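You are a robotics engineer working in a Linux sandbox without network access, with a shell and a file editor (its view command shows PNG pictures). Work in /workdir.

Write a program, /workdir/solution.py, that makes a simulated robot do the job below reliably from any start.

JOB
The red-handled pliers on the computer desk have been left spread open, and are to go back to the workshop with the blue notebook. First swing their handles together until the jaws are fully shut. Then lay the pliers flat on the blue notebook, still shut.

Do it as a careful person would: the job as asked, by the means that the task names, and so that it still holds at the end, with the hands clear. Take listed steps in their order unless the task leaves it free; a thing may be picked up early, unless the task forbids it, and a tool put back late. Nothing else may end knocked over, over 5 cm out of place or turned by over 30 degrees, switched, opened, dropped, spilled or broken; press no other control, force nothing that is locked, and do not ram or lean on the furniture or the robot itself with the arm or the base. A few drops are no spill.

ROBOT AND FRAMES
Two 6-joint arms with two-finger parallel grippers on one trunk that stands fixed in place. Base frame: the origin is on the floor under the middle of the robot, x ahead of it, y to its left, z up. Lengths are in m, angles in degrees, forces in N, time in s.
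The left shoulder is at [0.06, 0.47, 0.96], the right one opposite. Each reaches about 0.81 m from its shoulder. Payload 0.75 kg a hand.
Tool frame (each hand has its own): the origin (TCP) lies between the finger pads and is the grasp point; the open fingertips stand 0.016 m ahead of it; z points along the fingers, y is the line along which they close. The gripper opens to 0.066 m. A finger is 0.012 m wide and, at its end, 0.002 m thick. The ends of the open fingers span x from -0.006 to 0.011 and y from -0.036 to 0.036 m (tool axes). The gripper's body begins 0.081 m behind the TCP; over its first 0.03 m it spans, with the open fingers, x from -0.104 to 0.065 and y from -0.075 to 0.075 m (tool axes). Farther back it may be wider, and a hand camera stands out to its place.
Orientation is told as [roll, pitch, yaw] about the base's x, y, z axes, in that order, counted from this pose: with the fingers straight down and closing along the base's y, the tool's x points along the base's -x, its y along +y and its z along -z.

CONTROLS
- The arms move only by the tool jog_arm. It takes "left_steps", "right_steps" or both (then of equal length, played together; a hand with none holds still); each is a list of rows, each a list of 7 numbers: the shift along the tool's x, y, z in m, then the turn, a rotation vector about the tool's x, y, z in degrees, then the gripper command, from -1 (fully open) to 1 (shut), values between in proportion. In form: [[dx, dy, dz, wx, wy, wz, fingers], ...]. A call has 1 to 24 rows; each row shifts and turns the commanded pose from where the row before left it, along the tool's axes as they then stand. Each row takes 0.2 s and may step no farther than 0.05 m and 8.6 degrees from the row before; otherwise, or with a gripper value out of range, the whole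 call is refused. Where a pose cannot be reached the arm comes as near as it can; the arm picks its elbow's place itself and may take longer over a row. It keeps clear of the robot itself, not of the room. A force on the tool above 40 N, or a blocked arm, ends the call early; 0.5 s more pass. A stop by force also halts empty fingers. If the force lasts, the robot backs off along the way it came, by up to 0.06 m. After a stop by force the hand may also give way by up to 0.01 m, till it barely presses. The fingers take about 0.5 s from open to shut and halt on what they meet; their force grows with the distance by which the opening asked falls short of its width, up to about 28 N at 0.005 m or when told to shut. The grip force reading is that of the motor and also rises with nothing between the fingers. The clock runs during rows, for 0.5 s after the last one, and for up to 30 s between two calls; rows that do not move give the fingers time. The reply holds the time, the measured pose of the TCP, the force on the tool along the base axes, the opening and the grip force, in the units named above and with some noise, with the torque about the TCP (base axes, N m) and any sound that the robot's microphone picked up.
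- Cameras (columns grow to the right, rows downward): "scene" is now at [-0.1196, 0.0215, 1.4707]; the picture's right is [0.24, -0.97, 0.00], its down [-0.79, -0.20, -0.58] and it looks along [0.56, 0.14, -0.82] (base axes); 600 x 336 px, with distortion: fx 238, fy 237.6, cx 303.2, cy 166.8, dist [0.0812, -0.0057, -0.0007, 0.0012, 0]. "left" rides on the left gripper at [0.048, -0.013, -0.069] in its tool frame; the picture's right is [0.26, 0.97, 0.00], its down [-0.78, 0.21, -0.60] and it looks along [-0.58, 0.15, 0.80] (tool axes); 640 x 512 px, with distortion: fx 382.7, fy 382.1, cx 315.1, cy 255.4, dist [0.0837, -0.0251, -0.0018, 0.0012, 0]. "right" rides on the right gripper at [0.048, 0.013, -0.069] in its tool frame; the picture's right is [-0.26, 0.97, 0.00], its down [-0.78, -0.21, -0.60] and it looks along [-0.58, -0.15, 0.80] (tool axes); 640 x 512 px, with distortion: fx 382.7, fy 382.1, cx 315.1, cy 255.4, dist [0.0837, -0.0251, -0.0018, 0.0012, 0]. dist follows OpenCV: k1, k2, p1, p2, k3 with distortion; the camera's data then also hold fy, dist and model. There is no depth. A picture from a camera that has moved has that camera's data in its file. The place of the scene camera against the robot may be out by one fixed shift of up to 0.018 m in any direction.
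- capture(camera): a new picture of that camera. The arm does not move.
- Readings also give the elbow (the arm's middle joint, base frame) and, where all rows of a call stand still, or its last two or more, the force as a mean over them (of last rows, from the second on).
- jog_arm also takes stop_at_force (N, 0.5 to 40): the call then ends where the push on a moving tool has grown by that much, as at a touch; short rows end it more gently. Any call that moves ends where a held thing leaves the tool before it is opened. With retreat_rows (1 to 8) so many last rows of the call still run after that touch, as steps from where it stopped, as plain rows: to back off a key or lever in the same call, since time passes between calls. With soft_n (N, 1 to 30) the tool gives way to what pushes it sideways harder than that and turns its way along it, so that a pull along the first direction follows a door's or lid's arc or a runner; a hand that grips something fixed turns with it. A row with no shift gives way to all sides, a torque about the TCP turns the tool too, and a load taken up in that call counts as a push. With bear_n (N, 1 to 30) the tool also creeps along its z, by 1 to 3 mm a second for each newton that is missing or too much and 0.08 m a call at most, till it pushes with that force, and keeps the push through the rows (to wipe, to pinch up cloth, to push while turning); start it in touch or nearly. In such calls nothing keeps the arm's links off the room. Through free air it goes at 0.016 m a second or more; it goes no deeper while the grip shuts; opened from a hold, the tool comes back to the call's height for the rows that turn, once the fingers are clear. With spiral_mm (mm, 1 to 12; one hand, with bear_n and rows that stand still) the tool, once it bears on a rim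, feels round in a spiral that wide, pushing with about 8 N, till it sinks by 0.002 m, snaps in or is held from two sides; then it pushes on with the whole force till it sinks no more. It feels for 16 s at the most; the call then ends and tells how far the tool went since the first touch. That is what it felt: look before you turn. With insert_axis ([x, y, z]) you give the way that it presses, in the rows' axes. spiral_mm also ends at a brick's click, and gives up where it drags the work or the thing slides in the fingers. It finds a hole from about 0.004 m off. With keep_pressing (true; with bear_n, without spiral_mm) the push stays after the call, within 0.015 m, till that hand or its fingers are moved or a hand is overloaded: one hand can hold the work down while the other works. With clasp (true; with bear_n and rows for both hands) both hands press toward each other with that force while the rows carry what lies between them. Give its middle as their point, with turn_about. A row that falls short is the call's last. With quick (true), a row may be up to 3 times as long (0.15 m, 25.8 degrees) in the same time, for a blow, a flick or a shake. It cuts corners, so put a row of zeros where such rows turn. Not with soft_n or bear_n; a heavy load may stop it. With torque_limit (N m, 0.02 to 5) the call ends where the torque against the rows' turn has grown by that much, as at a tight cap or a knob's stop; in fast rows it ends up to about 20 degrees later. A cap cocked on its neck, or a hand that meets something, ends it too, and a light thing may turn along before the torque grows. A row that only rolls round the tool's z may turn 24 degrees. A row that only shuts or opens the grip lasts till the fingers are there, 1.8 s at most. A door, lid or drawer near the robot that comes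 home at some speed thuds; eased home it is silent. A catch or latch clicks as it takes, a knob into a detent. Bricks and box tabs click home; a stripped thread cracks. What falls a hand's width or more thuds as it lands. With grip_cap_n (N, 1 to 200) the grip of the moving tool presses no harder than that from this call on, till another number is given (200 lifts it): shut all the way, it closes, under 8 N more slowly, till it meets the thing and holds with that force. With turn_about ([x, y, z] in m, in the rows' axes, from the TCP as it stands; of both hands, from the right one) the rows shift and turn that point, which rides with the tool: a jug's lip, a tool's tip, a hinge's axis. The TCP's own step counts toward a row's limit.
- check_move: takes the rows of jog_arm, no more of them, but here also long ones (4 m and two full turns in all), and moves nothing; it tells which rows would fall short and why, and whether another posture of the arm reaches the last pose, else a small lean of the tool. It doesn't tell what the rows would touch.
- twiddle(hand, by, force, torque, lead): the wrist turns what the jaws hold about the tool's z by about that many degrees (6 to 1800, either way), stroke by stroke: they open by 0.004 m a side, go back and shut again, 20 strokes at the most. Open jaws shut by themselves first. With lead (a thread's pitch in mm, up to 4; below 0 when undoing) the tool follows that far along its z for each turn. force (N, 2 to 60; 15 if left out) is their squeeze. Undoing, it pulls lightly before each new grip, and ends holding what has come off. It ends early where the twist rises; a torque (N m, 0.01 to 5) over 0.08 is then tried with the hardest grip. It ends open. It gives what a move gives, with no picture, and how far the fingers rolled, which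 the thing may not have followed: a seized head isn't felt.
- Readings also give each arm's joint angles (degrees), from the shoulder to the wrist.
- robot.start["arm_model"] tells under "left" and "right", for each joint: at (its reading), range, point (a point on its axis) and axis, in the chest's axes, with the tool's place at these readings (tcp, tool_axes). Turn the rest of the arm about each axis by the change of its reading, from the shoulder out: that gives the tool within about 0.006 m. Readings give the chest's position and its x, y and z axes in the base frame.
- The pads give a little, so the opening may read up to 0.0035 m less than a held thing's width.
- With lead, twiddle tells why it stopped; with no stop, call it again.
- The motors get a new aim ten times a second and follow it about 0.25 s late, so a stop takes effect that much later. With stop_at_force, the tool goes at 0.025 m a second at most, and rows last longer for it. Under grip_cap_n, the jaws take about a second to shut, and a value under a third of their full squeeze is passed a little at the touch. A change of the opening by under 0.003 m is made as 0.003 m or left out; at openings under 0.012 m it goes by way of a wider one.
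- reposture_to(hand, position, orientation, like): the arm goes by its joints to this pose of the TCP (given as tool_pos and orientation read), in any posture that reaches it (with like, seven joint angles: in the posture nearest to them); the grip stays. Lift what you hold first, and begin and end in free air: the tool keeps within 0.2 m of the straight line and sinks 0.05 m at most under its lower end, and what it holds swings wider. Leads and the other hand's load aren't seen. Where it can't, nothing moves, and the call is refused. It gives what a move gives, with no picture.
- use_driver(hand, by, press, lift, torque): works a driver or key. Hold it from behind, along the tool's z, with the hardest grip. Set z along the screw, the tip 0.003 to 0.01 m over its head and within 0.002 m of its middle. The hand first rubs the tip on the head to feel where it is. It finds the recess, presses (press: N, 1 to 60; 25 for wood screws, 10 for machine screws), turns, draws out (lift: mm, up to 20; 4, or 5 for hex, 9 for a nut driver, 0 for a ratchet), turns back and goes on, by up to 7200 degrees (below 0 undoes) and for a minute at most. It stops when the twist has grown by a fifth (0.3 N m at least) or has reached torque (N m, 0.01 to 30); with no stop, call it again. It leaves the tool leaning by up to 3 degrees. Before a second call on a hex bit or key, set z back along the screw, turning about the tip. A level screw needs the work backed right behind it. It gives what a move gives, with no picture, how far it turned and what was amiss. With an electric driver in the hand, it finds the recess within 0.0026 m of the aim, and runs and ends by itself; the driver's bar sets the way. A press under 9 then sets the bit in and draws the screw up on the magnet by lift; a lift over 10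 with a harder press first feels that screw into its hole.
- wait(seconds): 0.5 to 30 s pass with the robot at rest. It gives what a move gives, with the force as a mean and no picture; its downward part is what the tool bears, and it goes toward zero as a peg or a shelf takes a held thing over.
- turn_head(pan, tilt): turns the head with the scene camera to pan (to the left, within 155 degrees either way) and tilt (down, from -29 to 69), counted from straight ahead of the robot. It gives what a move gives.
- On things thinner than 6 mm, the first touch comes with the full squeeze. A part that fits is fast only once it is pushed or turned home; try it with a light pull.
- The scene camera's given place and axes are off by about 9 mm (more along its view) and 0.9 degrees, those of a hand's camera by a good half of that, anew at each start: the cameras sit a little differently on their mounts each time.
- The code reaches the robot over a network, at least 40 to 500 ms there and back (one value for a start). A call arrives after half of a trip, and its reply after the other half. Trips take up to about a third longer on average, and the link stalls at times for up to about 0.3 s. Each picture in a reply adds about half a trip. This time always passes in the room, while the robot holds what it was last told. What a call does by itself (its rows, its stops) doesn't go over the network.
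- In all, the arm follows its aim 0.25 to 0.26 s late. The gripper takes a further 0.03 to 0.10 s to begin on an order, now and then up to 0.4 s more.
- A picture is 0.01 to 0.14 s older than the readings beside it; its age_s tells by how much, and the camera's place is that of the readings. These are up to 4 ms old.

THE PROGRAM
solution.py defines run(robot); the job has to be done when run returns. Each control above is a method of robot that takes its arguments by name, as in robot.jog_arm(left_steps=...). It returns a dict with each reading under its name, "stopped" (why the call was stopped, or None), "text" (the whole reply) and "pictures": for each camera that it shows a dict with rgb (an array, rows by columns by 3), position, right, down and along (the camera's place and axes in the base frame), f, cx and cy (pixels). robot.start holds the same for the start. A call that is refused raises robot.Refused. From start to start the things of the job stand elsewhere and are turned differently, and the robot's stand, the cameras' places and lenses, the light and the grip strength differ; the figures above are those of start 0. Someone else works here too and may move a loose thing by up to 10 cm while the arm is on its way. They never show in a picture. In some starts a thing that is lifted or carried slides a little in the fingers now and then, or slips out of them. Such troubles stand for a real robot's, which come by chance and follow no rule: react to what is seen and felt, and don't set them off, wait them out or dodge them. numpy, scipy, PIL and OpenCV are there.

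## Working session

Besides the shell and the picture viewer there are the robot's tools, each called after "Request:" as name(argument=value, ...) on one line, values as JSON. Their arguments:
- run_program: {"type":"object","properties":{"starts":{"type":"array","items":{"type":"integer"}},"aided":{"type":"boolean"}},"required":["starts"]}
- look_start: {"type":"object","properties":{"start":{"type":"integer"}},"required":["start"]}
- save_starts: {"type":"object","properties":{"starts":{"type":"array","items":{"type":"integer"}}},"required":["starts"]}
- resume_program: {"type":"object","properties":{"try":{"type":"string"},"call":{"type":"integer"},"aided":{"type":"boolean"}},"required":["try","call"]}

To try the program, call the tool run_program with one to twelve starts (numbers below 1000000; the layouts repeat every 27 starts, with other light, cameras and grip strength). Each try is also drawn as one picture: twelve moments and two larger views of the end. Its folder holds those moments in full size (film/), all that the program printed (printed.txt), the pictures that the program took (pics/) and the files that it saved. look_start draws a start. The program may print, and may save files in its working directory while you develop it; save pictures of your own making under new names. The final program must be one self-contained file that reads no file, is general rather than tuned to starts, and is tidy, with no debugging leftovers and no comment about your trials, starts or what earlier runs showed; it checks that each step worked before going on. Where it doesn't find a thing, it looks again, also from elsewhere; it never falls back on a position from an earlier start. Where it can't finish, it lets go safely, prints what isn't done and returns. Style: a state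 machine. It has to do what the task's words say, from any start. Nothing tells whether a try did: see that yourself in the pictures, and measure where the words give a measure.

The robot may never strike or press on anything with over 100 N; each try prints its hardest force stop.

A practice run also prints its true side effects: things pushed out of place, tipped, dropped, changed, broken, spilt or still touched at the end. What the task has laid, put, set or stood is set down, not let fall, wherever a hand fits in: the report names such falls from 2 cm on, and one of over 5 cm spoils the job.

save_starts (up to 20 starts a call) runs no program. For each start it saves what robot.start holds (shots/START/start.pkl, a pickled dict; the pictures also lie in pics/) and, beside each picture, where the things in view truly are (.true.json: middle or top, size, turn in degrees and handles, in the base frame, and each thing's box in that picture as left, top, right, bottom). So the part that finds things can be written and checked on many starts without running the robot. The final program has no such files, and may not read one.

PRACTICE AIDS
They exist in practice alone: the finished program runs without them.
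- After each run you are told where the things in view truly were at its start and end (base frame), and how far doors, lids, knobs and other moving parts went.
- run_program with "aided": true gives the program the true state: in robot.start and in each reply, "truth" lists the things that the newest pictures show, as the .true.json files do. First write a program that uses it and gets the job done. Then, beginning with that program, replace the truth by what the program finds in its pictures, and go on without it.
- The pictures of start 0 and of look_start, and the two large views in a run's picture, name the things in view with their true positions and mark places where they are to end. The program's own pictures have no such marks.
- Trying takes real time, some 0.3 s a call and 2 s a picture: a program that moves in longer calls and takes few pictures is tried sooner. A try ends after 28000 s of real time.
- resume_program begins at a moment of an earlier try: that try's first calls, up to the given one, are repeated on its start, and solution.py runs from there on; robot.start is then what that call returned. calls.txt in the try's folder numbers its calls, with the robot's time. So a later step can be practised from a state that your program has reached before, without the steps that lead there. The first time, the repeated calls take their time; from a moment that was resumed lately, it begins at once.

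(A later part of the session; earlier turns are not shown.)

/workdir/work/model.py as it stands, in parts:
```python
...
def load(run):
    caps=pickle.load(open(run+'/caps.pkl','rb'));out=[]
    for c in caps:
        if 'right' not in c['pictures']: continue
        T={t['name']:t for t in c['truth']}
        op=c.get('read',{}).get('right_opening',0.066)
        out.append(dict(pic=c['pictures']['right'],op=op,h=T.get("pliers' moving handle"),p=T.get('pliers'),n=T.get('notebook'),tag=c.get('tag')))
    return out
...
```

View /workdir/work/a.png

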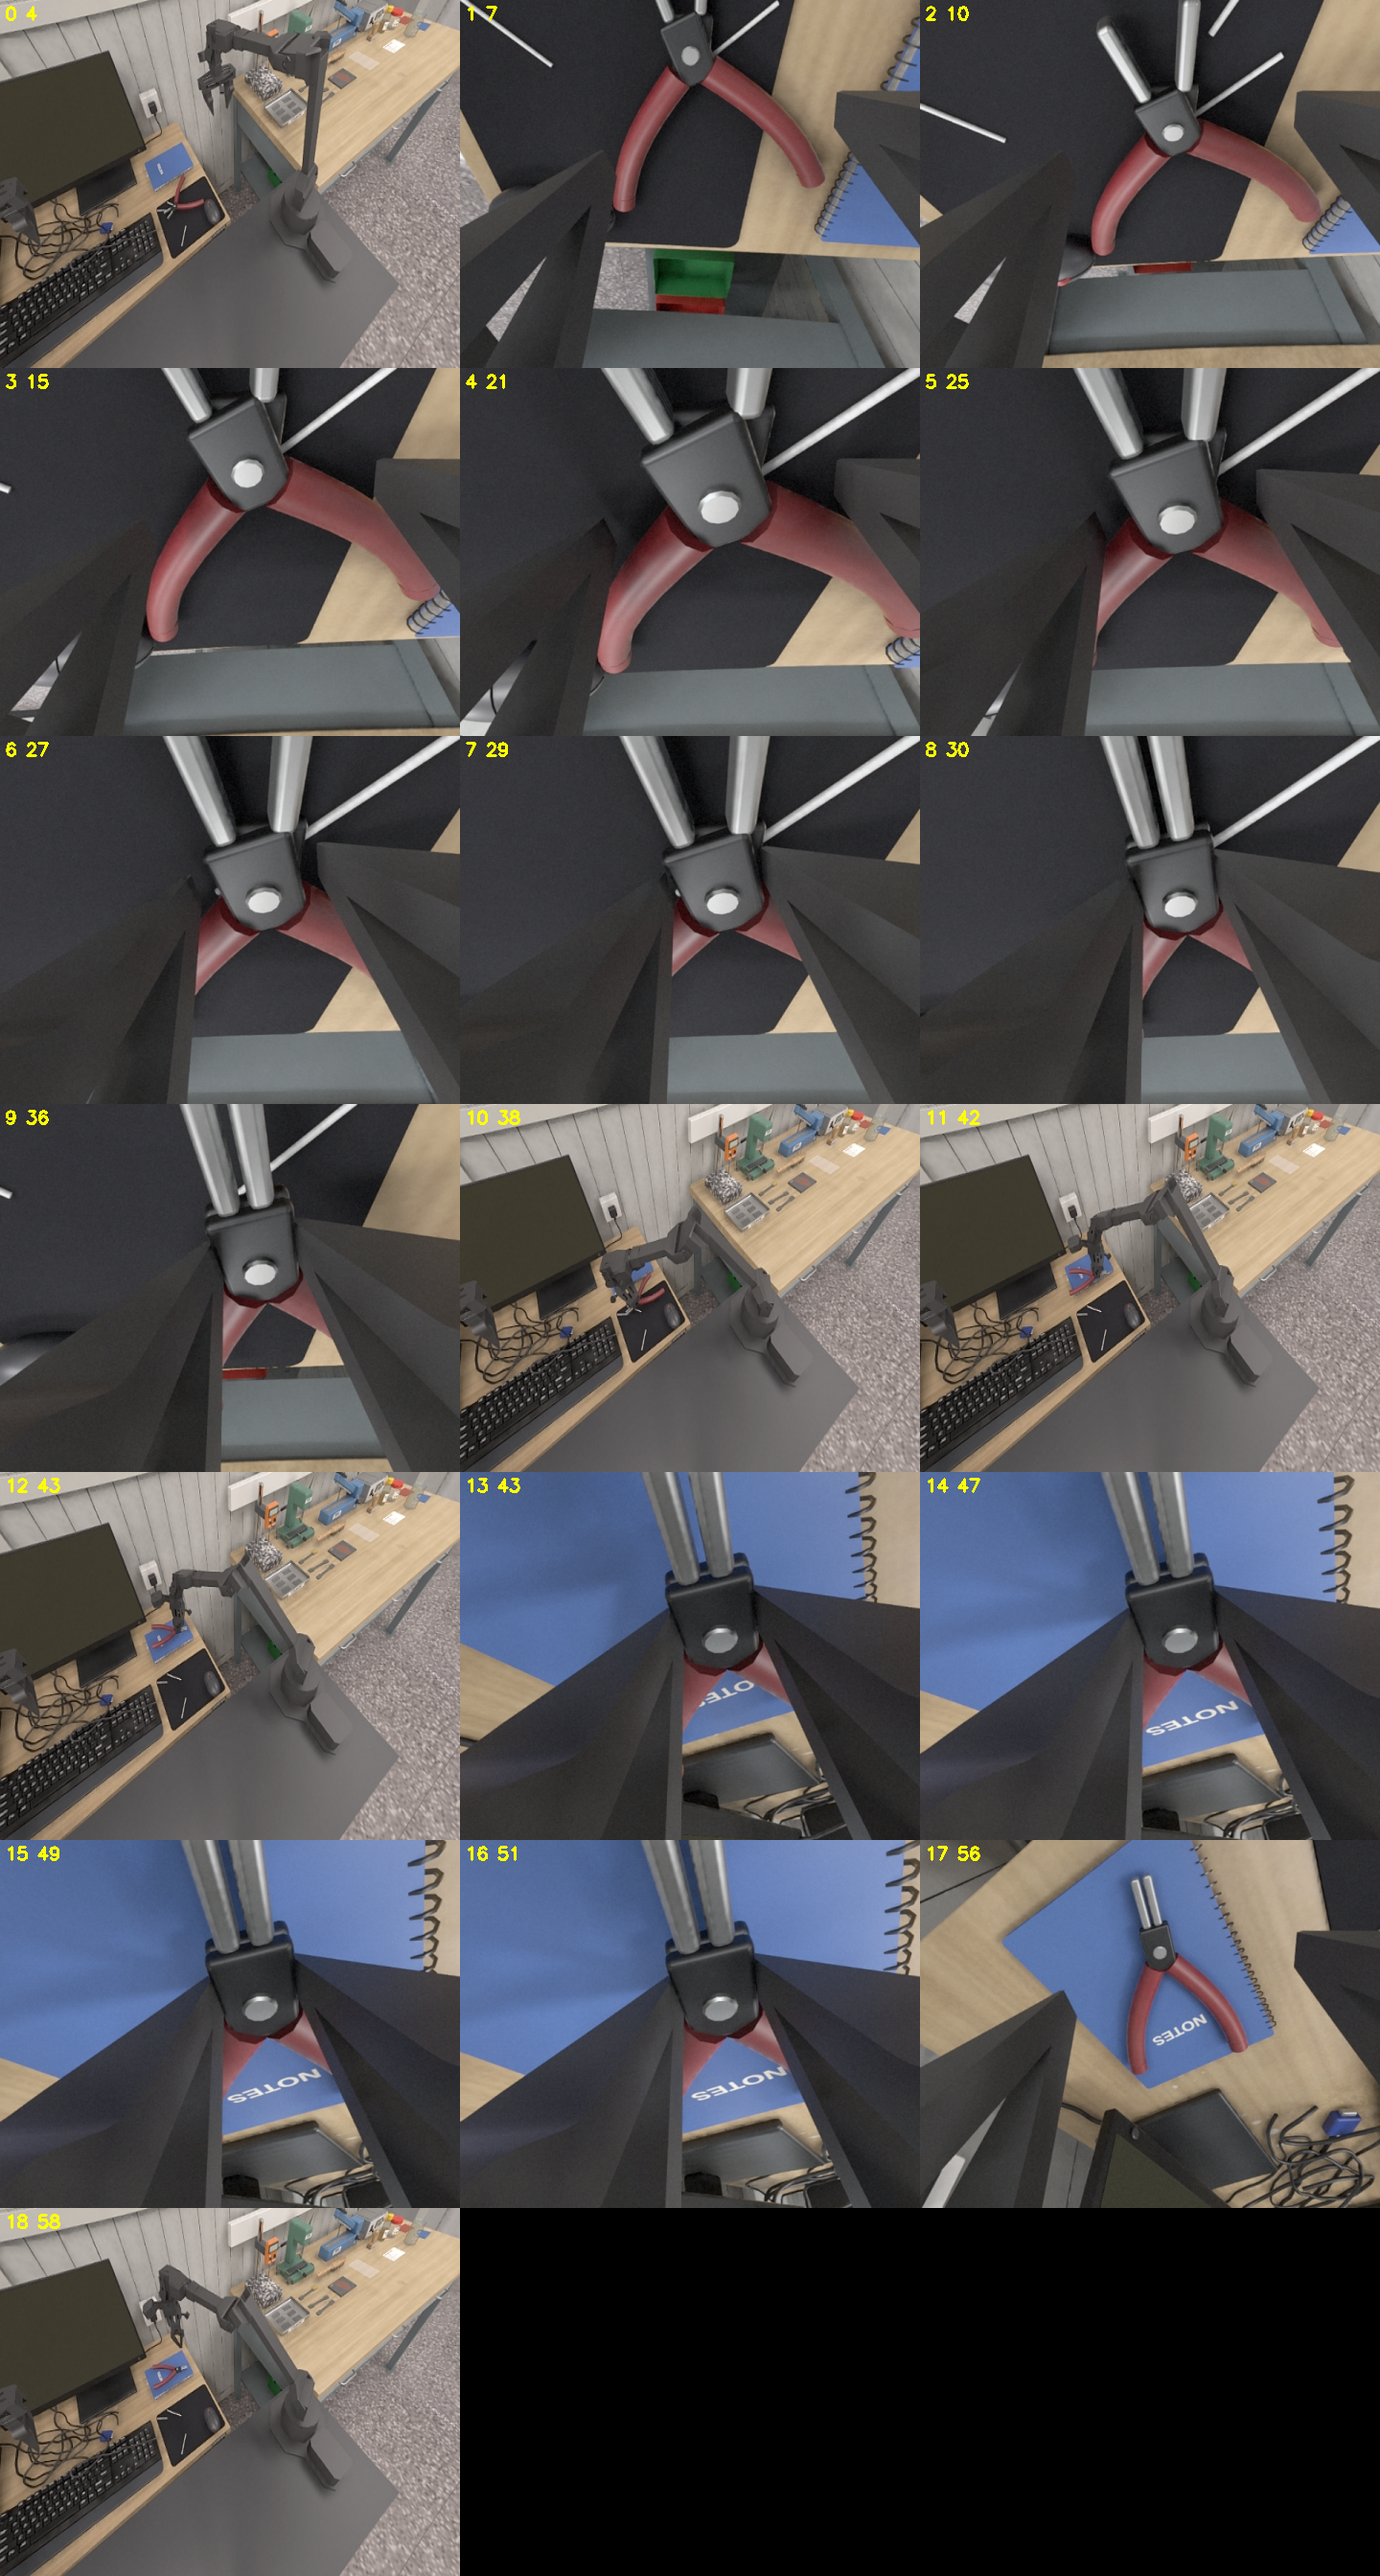

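```bash
cd /workdir && cat runs/008_start5/log.txt; ls runs runs/008_start5; cat runs/008_start5/calls.txt | tail -5; cat shots/5/pics/*scene.true.json | head -c 3500
```

```text
State.PREPARE
   move [0.3  0.25 1.07] off [-1.5 -1.8 -0.3] [-0.3  0.  -0.1] F [-1.  -0.3 -3.4] op 0.0659
mount [-0.0086 -0.0001  0.0165] 0.9411764705882353
State.SEARCH
scene [ 0.425 -0.106  0.762] 0.9933474659919739 Notebook(middle=array([ 0.626, -0.151,  0.762]), heading=np.float64(1.5707963267948966)) 0.8542412519454956
State.APPROACH
   move [ 0.4172 -0.077   0.882 ] off [ 2.9 -1.9 -6.1] [-0.9  0.5  0.2] F [-4.9 -6.  -3.2] op 0.0659
   fit [(53, 53), (12, 12), (2, 2)]
  sight [ 0.4121 -0.0755  0.7607] 101.1 [-0.001 -0.019  1.   ] spread 24.7 in tool [ 0.0068 -0.0054  0.1152] | T [0.41, -0.078, 0.764] [0.02, -0.03, 1.0] 24.9 90.0
   move [ 0.4062 -0.0483  0.8206] off [-0.7  1.1 -0. ] [ 0.1  0.  -0.4] F [ 7.6 11.1  0.4] op 0.0659
   fit [(58, 58), (11, 12), (12, 12)]
  sight [ 0.4095 -0.0768  0.763 ] 101.5 [-0.001 -0.008  1.   ] spread 24.9 in tool [-0.0141 -0.0015  0.0633] | T [0.41, -0.078, 0.764] [0.02, -0.03, 1.0] 24.9 90.0
   move [ 0.4098 -0.079   0.796 ] off [-1.9 -1.  -3.6] [-0.1  0.   0.1] F [-2.5 -3.5 -3.4] op 0.0659
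   move [ 0.4098 -0.079   0.796 ] off [ 0.6 -0.3  2.1] [-0.1  0.1  0.3] F [ 0.5  0.7 -0.5] op 0.0659
   move [ 0.4098 -0.079   0.796 ] off [ 0.8  0.  -0.8] [ 0.3 -0.3 -0.4] F [10.1 14.5 -1.9] op 0.0659
   fit [(39, 39), (11, 12), (1, 3)]
  sight [ 0.4099 -0.0754  0.7633] 101.5 [-0.002 -0.005  1.   ] spread 24.4 in tool [ 0.0117 -0.0002  0.0299] | T [0.41, -0.078, 0.764] [0.02, -0.03, 1.0] 24.9 90.0
   move [ 0.4114 -0.0828  0.7747] off [ 0.4 -3.1  1.1] [-0.2  0.   0. ] F [ 9.2 11.9 -2.6] op 0.0659
   move [ 0.4114 -0.0828  0.7747] off [-1.6  0.9  1.7] [0.1 0.1 0. ] F [-0.8  2.1 -0.2] op 0.0659
   move [ 0.4114 -0.0828  0.7747] off [ 0.9  0.6 -0.7] [ 0.  -0.  -0.1] F [ 7.   9.3 -2.8] op 0.0659
   move [ 0.4114 -0.0828  0.7747] off [-1.1 -2.7 -2.6] [-0.5  0.3  0.3] F [-5.9 -7.3 -2.6] op 0.0659
   fit [(36, 37), (8, 12), (3, 3)]
  sight [ 0.4091 -0.075   0.7628] 101.7 [-0.001 -0.007  1.   ] spread 24.2 in tool [0.0127 0.001  0.0061] | T [0.41, -0.078, 0.764] [0.02, -0.03, 1.0] 24.9 90.0
  residual [ 3.  -0.9  2.2]
State.SQUEEZE
   fit [(24, 24), (8, 12), (4, 5)]
  sight [ 0.4092 -0.0801  0.763 ] 99.4 [-0.005 -0.008  1.   ] spread 17.7 in tool [ 0.0077 -0.0002  0.0093] | T [0.41, -0.083, 0.764] [0.02, -0.03, 1.0] 18.4 91.0
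   fit [(12, 13), (9, 12), (6, 9)]
  sight [ 0.4121 -0.0882  0.7607] 99.5 [-0.014 -0.01   1.   ] spread 15.1 in tool [-0.0002  0.0007  0.0144] | T [0.413, -0.09, 0.762] [0.0, -0.01, 1.0] 16.9 92.0
   fit [(3, 5), (12, 12), (9, 10)]
   fit [(7, 7), (7, 12), (7, 8)]
  sight [ 0.4114 -0.0874  0.7621] 103.3 [-0.024  0.005  1.   ] spread -0.0 in tool [-0.0003 -0.0005  0.013 ] | T [0.413, -0.091, 0.762] [0.01, 0.01, 1.0] 0.1 103.0
  grip 0.0214 32.8
State.LIFT
   move [ 0.4112 -0.0837  0.8046] off [-1.   0.8 -5.7] [-0.4  0.5 -0.3] F [ 7.5  8.  -3.9] op 0.0214
   move [ 0.4112 -0.0837  0.8046] off [-0.6  0.1 -0.4] [ 0.2 -0.1  0.5] F [ 2.7  4.4 -3.6] op 0.0214
   fit [(7, 7), (8, 12), (8, 9)]
  sight [ 0.4112 -0.0891  0.7903] 103.9 [-0.029  0.008  1.   ] spread 0.3 in tool [-0.0017 -0.0006  0.0149] | T [0.412, -0.091, 0.792] [0.01, 0.01, 1.0] 0.1 103.0
State.CARRY
  plan [ 0.58  -0.165  0.763] 252.0 [0.015 0.041]
   move [ 0.465  -0.111   0.8042] off [-0.5 -0.1  1.6] [ 0.1 -0.  -0.2] F [ 4.4  5.2 -4.1] op 0.0214
   move [ 0.5193 -0.1384  0.8042] off [-0.2  0.1  4.4] [0.  0.  0.1] F [ 7.2  3.7 -2. ] op 0.0214
   move [ 0.5779 -0.1679  0.8042] off [ 1.2 -0.  -2.3] [ 0.2 -0.1 -0.2] F [13.6  5.6 -0.7] op 0.0214
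   fit [(6, 6), (8, 12), (8, 8)]
  sight [ 0.5789 -0.1659  0.7906] -109.3 [-0.008 -0.     1.   ] spread -0.5 in tool [0.0011 0.0008 0.0113] | T [0.581, -0.166, 0.79] [0.02, -0.07, 1.0] -0.0 -106.0
State.LAY_DOWN
   move [ 0.5791 -0.1679  0.7879] off [-3.1 -0.7 -2.7] [-0.3  0.6  0.1] F [-11.4  -4.3  -2.4] op 0.0214
     | T [0.578, -0.167, 0.773] [0.03, -0.06, 1.0] -0.0 -106.0
   move [ 0.5791 -0.1679  0.7829] off [-1.9  0.3  1.3] [-0.1  0.3  0.2] F [-10.1  -4.8  -0.5] op 0.0214
     | T [0.58, -0.166, 0.772] [0.03, -0.06, 1.0] -0.0 -106.0
   move [ 0.5791 -0.1679  0.7779] off [1.2 1.2 5.7] [ 0.2 -0.4  0.1] F [-5.2 -1.3 -0.6] op 0.0214
     | T [0.582, -0.165, 0.771] [0.02, -0.05, 1.0] -0.0 -106.0
   move [ 0.5803 -0.1667  0.7836] off [-0.1  0.   0. ] [-0.  -0.1 -0. ] F [ 9.8  4.2 -2.5] op 0.0214
   move [ 0.5765 -0.1766  0.8222] off [-1.5  0.2  0.6] [-0.1  0.  -0. ] F [-15.5  -8.   -2.1] op 0.0504
State.INSPECT
   move [ 0.5657 -0.2036  0.9106] off [0.8 3.6 2.6] [0.2 0.1 0.1] F [21.8 10.7  5.1] op 0.0659
   fit [(57, 58), (12, 12), (12, 12)]
  sight [ 0.5872 -0.1667  0.7683] -108.6 [0.005 0.01  1.   ] spread -0.3 in tool [-0.0379 -0.0089  0.145 ] | T [0.582, -0.165, 0.772] [0.0, 0.0, 1.0] -0.0 -106.0
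State.DONE
runs:
003_start0
004_start0
005_start0
006_start0
007_start0
007_start12
007_start5
008_start5

runs/008_start5:
calls.txt
caps.pkl
film
film.png
log.txt
pics
printed.txt
solution.py
start.pkl
42 61.8 s jog_arm
43 63.2 s jog_arm
44 65.4 s jog_arm
45 65.5 s capture
46 66.0 s capture
{"time_s": 0.0, "things": [{"name": "pliers' moving handle", "centre": [0.46, -0.116, 0.762], "moves": "turns", "axis": [0.02, -0.03, 1.0], "pivot": [0.41, -0.078, 0.764], "now": 24.9, "shut_open": [0.0, 25.0], "box": [218, 160, 242, 200]}, {"name": "pliers", "centre": [0.385, -0.114, 0.764], "size": [0.171, 0.073, 0.024], "yaw": 90.0, "tilt": 2, "foot_top_z": [0.748, 0.779], "box": [214, 181, 266, 196]}, {"name": "notebook", "centre": [0.603, -0.125, 0.756], "size": [0.155, 0.21, 0.013], "yaw": 0.0, "tilt": 0, "foot_top_z": [0.75, 0.763], "box": [188, 129, 252, 175]}, {"name": "computer mouse", "centre": [0.3, -0.21, 0.77], "size": [0.102, 0.054, 0.035], "yaw": 0.0, "tilt": 0, "foot_top_z": [0.753, 0.788], "box": [266, 182, 287, 205]}, {"name": "loose cable tie", "centre": [0.298, -0.071, 0.754], "corners": [[0.272, -0.05, 0.754], [0.272, -0.05, 0.754], [0.325, -0.092, 0.754], [0.325, -0.092, 0.754]], "top_z": 0.754}, {"name": "keyboard enter key", "centre": [0.374, 0.211, 0.774], "handles": [[0.374, 0.211, 0.778]], "moves": "slides", "axis": [0.0, 0.0, -1.0], "now": -0.0, "shut_open": [0.0, 0.003], "box": [126, 236, 145, 249]}, {"name": "loose cable tie", "centre": [0.438, -0.025, 0.754], "corners": [[0.45, -0.005, 0.754], [0.425, -0.045, 0.754], [0.425, -0.045, 0.754], [0.45, -0.005, 0.754]], "top_z": 0.754}, {"name": "loose data lead", "centre": [0.458, 0.184, 0.778], "corners": [[0.42, 0.298, 0.786], [0.364, 0.019, 0.781], [0.561, 0.144, 0.766], [0.58, 0.198, 0.758]], "top_z":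 0.802, "box": [90, 187, 204, 247]}, {"name": "mouse mat", "centre": [0.359, -0.13, 0.751], "size": [0.21, 0.256, 0.003], "yaw": 0.0, "tilt": 0, "foot_top_z": [0.75, 0.753], "box": [203, 160, 294, 237]}, {"name": "computer keyboard", "centre": [0.363, 0.263, 0.765], "size": [0.486, 0.186, 0.031], "yaw": -92.0, "tilt": 0, "foot_top_z": [0.75, 0.781], "box": [-9, 193, 214, 351]}, {"name": "video plug", "centre": [0.503, 0.187, 0.758], "size": [0.034, 0.048, 0.016], "yaw": -30.0, "tilt": 0, "foot_top_z": [0.75, 0.766], "box": [130, 203, 149, 214]}, {"name": "computer monitor plug", "centre": [0.825, -0.15, 0.87], "size": [0.036, 0.04, 0.043], "yaw": -90.0, "tilt": 90, "foot_top_z": [0.85, 0.89], "box": [193, 92, 206, 107]}]}
```

```bash
cd /workdir && python3 -c "
import pickle,numpy as np,json
s=pickle.load(open('shots/5/start.pkl','rb'))
m=s['arm_model']['right']
for k in m: print(k,m[k])
print([k for k in s])
for n in range(27):
    s=pickle.load(open(f'shots/{n}/start.pkl','rb'))
    print(n,s['right_tool_pos'],s['right_orientation'],s['left_tool_pos'],s['head pan, tilt'])
" | cut -c1-400 | head -40; grep -n "sight\|T \[" runs/005_start0/log.txt | head -20
```

```text
at [15.14, 11.39, 0.0, 86.62, -0.07, 82.69, 15.08]
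range [[-175.0, 175.0], [-104.0, 70.0], [0.0, 0.0], [2.0, 178.0], [-175.0, 175.0], [-105.0, 126.0], [-175.0, 175.0]]
point [[0.06, -0.47, -0.048], [0.06, -0.47, 0.0], [0.06, -0.47, 0.0], [0.1735, -0.4393, 0.2823], [0.3647, -0.3875, 0.2545], [0.4603, -0.3617, 0.2405], [0.4591, -0.3621, 0.1358]]
axis [[0.0, 0.0, 1.0], [-0.2612, 0.9653, 0.0], [0.0, 0.0, 0.0], [-0.2612, 0.9653, 0.0], [0.9559, 0.2586, -0.1393], [-0.2614, 0.9652, -0.0012], [-0.0115, -0.0044, -0.9999]]
slides [False, False, False, False, False, False, False]
tcp [0.4581, -0.3626, 0.0408]
tool_axes [[-0.9999, -0.0004, 0.0107], [-0.0005, 1.0, -0.0044], [-0.0107, -0.0044, -0.9999]]
['stopped', 'text', 'time', 'left_tool_pos', 'left_orientation', 'left_contact_force', 'left_moment', 'left_opening', 'left_grasp_force', 'left_joint angles', 'left_elbow', 'right_tool_pos', 'right_orientation', 'right_contact_force', 'right_moment', 'right_opening', 'right_grasp_force', 'right_joint angles', 'right_elbow', 'chest position', 'chest axes', 'head pan, tilt', 'pictures', 'arm_model']
0 [0.434, -0.3655, 1.0533] [-0.1, 0.5, 0.1] [0.3483, 0.0643, 1.0195] [13.8, 54.8]
1 [0.3607, -0.3865, 1.0113] [-0.2, 0.5, 0.1] [0.3486, 0.0598, 0.9902] [-11.1, 50.6]
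2 [0.3476, -0.2827, 1.0335] [-0.2, 0.4, 0.1] [0.3534, 0.0221, 0.9967] [-20.9, 45.9]
3 [0.4389, -0.3617, 1.0421] [-0.2, 0.6, 0.1] [0.29, 0.0053, 1.0562] [-8.8, 50.3]
4 [0.3349, -0.2507, 1.0594] [-0.3, 0.4, 0.0] [0.3487, 0.0593, 0.9784] [-30.6, 45.6]
5 [0.4581, -0.3627, 1.0007] [-0.3, 0.6, 0.0] [0.2842, 0.0585, 1.0498] [-33.9, 50.6]
6 [0.4181, -0.4256, 1.0222] [-0.2, 0.6, 0.1] [0.2895, -0.0017, 0.9483] [-5.6, 44.4]
7 [0.4414, -0.3979, 0.9655] [-0.2, 0.6, 0.2] [0.3503, 0.0508, 0.9676] [11.0, 61.7]
8 [0.3758, -0.3106, 0.971] [-0.3, 0.4, 0.1] [0.3495, 0.0556, 1.0147] [-3.1, 46.9]
9 [0.3938, -0.3382, 1.0055] [-0.2, 0.5, 0.1] [0.2894, -0.0126, 0.985] [0.6, 53.5]
10 [0.4002, -0.3541, 0.9962] [-0.3, 0.6, 0.1] [0.3524, 0.0315, 0.9601] [-15.7, 56.0]
11 [0.3496, -0.23, 1.0492] [-0.4, 0.5, -0.1] [0.3524, 0.0307, 0.9683] [-31.5, 54.6]
12 [0.3779, -0.3339, 1.0482] [-0.3, 0.4, 0.0] [0.3525, 0.0307, 0.9621] [-21.2, 59.2]
13 [0.3807, -0.3165, 1.0435] [-0.3, 0.5, 0.1] [0.3524, 0.0331, 0.9996] [-7.1, 52.5]
14 [0.395, -0.43, 1.0262] [0.0, 0.4, 0.1] [0.2879, -0.026, 0.9257] [-34.3, 63.1]
15 [0.4464, -0.3511, 0.9905] [-0.1, 0.6, 0.0] [0.4127, 0.0624, 0.9473] [-28.2, 49.1]
16 [0.3999, -0.3952, 1.0585] [-0.2, 0.4, 0.0] [0.3512, 0.0404, 0.9814] [-0.5, 60.8]
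17 [0.4317, -0.3895, 1.0138] [-0.1, 0.7, 0.1] [0.3497, 0.0571, 1.0327] [-22.1, 55.4]
18 [0.4086, -0.3455, 1.0512] [0.0, 0.5, 0.1] [0.3502, 0.0516, 0.9679] [-7.5, 52.4]
19 [0.4018, -0.3344, 0.9831] [-0.2, 0.5, 0.1] [0.2893, 0.0247, 1.0461] [-16.0, 60.8]
20 [0.4756, -0.3589, 0.9688] [-0.2, 0.6, 0.1] [0.2898, 0.0164, 1.0565] [-11.2, 51.4]
21 [0.4303, -0.3999, 0.9521] [-0.1, 0.5, 0.0] [0.3538, 0.0208, 0.9841] [-4.9, 55.7]
22 [0.3174, -0.3144, 1.0507] [-0.3, 0.3, 0.1] [0.3526, 0.0357, 1.009] [-23.1, 52.4]
23 [0.4284, -0.3049, 1.0348] [-0.3, 0.6, 0.1] [0.3532, 0.0213, 0.9795] [-15.9, 55.7]
24 [0.4044, -0.3841, 1.0592] [-0.3, 0.5, 0.0] [0.3539, 0.0191, 1.0175] [-14.6, 41.4]
25 [0.375, -0.3072, 1.0568] [-0.2, 0.5, 0.0] [0.2899, 0.0045, 1.0484] [5.4, 56.0]
26 [0.3428, -0.2391, 1.036] [-0.2, 0.5, -0.1] [0.2895, 0.0203, 1.0574] [-10.8, 44.2]grep: runs/005_start0/log.txt: No such file or directory
```

View /workdir/runs/008_start5/film.png

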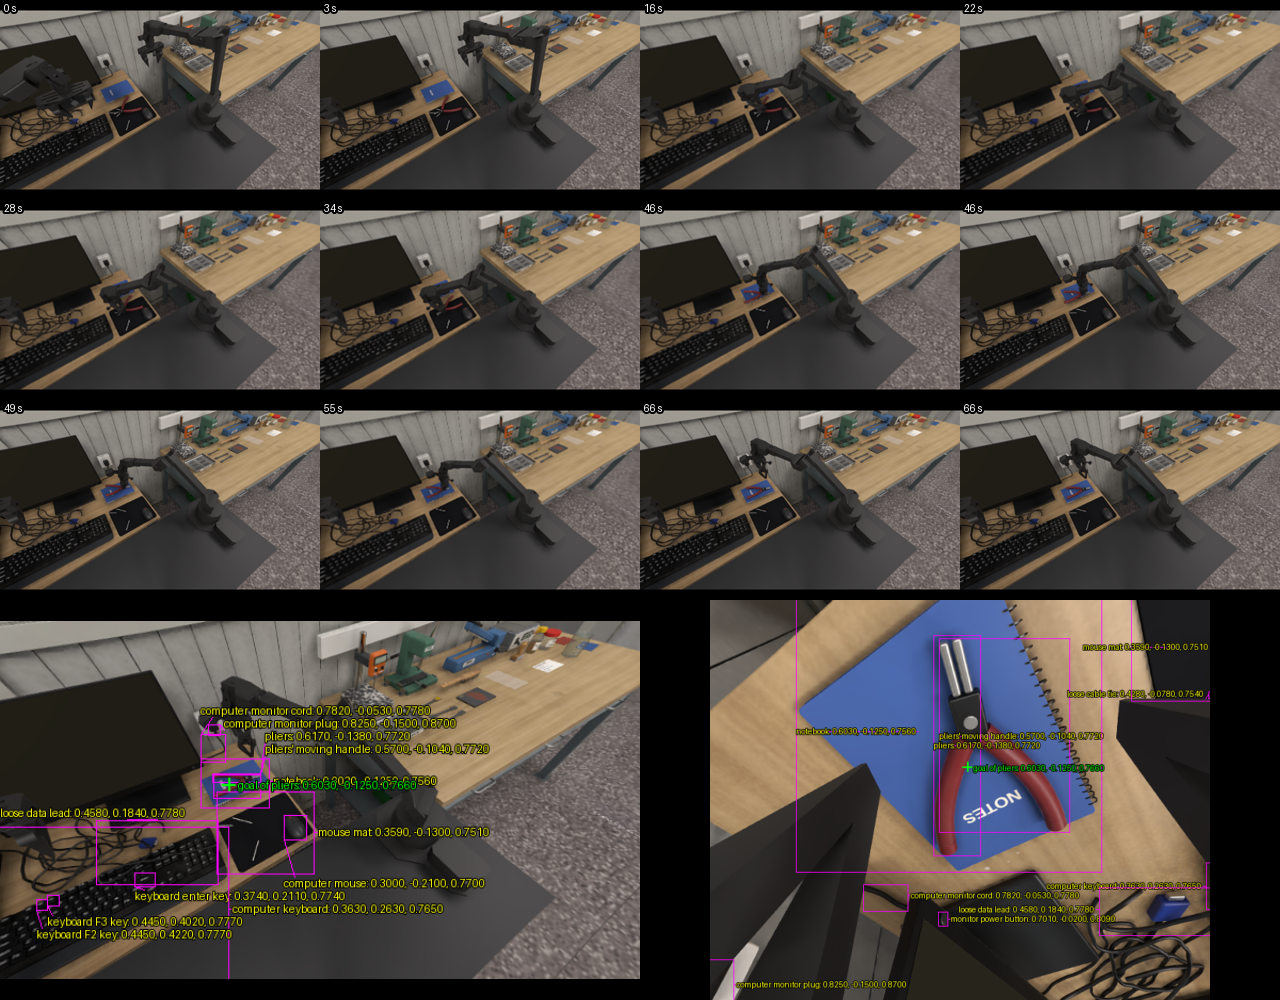

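```bash
cd /workdir && ls work runs/006_start0 runs/007_start0; cat runs/007_start0/solution.py | tail -60; head -c 3000 runs/007_start5/printed.txt
```

```text
runs/006_start0:
calls.txt
caps.pkl
film
film.png
pics
printed.txt
solution.py

runs/007_start0:
calls.txt
film
film.png
moves.pkl
pics
printed.txt
solution.py

work:
a.png
fing.py
fing2.py
geo.py
kin.py
lib.py
model.py
scene_0.png
scene_1.png
scene_2.png
show.py
t1.py
t2.py
t3.py
vis.py
LOG=[]
class Arm:
    def __init__(s,robot,side):
        s.r=robot;s.side=side;s.last=robot.start
        s.p=np.array(robot.start[side+'_tool_pos']);s.R=rot(robot.start[side+'_orientation']);s.g=-1
    def get(s,k): return np.array(s.last[s.side+'_'+k])
    def rows(s,p,R,g,step=0.04,astep=8):
        p=np.array(p,float)
        rv=Rot.from_matrix(s.R.T@R).as_rotvec(degrees=True)
        n=int(max(1,np.ceil(np.linalg.norm(p-s.p)/step),np.ceil(np.linalg.norm(rv)/astep)))
        rows=[];Rc=s.R.copy()
        for i in range(n):
            rows.append([*(Rc.T@(p-s.p)/n),*(rv/n),g])
            Rc=Rc@Rot.from_rotvec(rv/n,degrees=True).as_matrix()
        return [[float(x) for x in r] for r in rows]
    def move(s,p=None,R=None,g=None,step=0.04,hold=0,**kw):
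        g=s.g if g is None else g
        p=s.p if p is None else p
        R=s.R if R is None else R
        rows=s.rows(p,R,g,step)+[[0,0,0,0,0,0,g]]*hold
        for i in range(0,len(rows),24):
            s.last=s.r.jog_arm(**{s.side+'_steps':rows[i:i+24]},**kw)
        s.p=np.array(p,float);s.R=R;s.g=g
        print(s.side[0],'cmd',np.round(p,4),'got',s.get('tool_pos'),s.get('orientation'),'F',s.get('contact_force'),s.last['stopped'],'op',s.get('opening'),s.get('grasp_force'))
        return s.last
    def go(s,p,R,step=0.04,n=3,tol=0.001):
        p=np.array(p,float)
        s.move(s.p+(p-s.get('tool_pos')) if np.linalg.norm(p-s.p)<0.03 else p,R,step=step)
        for i in range(n):
            e=p-s.get('tool_pos')
            if np.linalg.norm(e)<tol:break
            s.move(s.p+e,R)
    def cap(s,tag='',cam=None):
        c=s.r.capture(camera=cam or s.side)
        c['read']={k:v for k,v in s.last.items() if k not in('pictures','truth','text')}
        c['tag']=tag
        LOG.append(c)
        T={t['name']:t for t in c.get('truth',[])}
        h=T.get("pliers' moving handle",{});p=T.get('pliers',{})
        print('CAP',len(LOG)-1,tag,'angle',h.get('now'),'pivot',h.get('pivot'),'axis',h.get('axis'),'yaw',p.get('yaw'),'foot',p.get('foot_top_z'))
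        pickle.dump(LOG,open('caps.pkl','wb'))
        return c
def tool(heading,tilt):
    return rot((0,0,heading-180))@Rot.from_euler('y',-tilt,degrees=True).as_matrix()
def run(robot):
    import io,contextlib
    rng=np.random.default_rng(1)
    out=[]
    with contextlib.redirect_stdout(io.StringIO()):
        L=Arm(robot,'left');L.move((0.30,0.25,1.07))
        A=Arm(robot,'right')
        def rec(kind):
            out.append((kind,A.last['time'],A.p.copy(),A.R.copy(),A.get('tool_pos'),A.get('orientation'),A.get('joint angles'),A.get('contact_force')))
        for c,h in (((0.38,-0.12,0.88),102),((0.57,-0.19,0.87),215)):
            for i in range(14):
                A.move(np.array(c)+rng.uniform(-1,1,3)*(0.03,0.03,0.03),tool(h+rng.uniform(-10,10),15+rng.uniform(-4,4))@Rot.from_euler('x',rng.uniform(-4,4),degrees=True).as_matrix(),step=0.02);rec('m')
                if i%3==0:
                    A.last=robot.wait(seconds=0.5);rec('w')
                    A.last=robot.wait(seconds=3);rec('w')
    pickle.dump((robot.start['arm_model'],robot.start['chest position'],out),open('moves.pkl','wb'))
```

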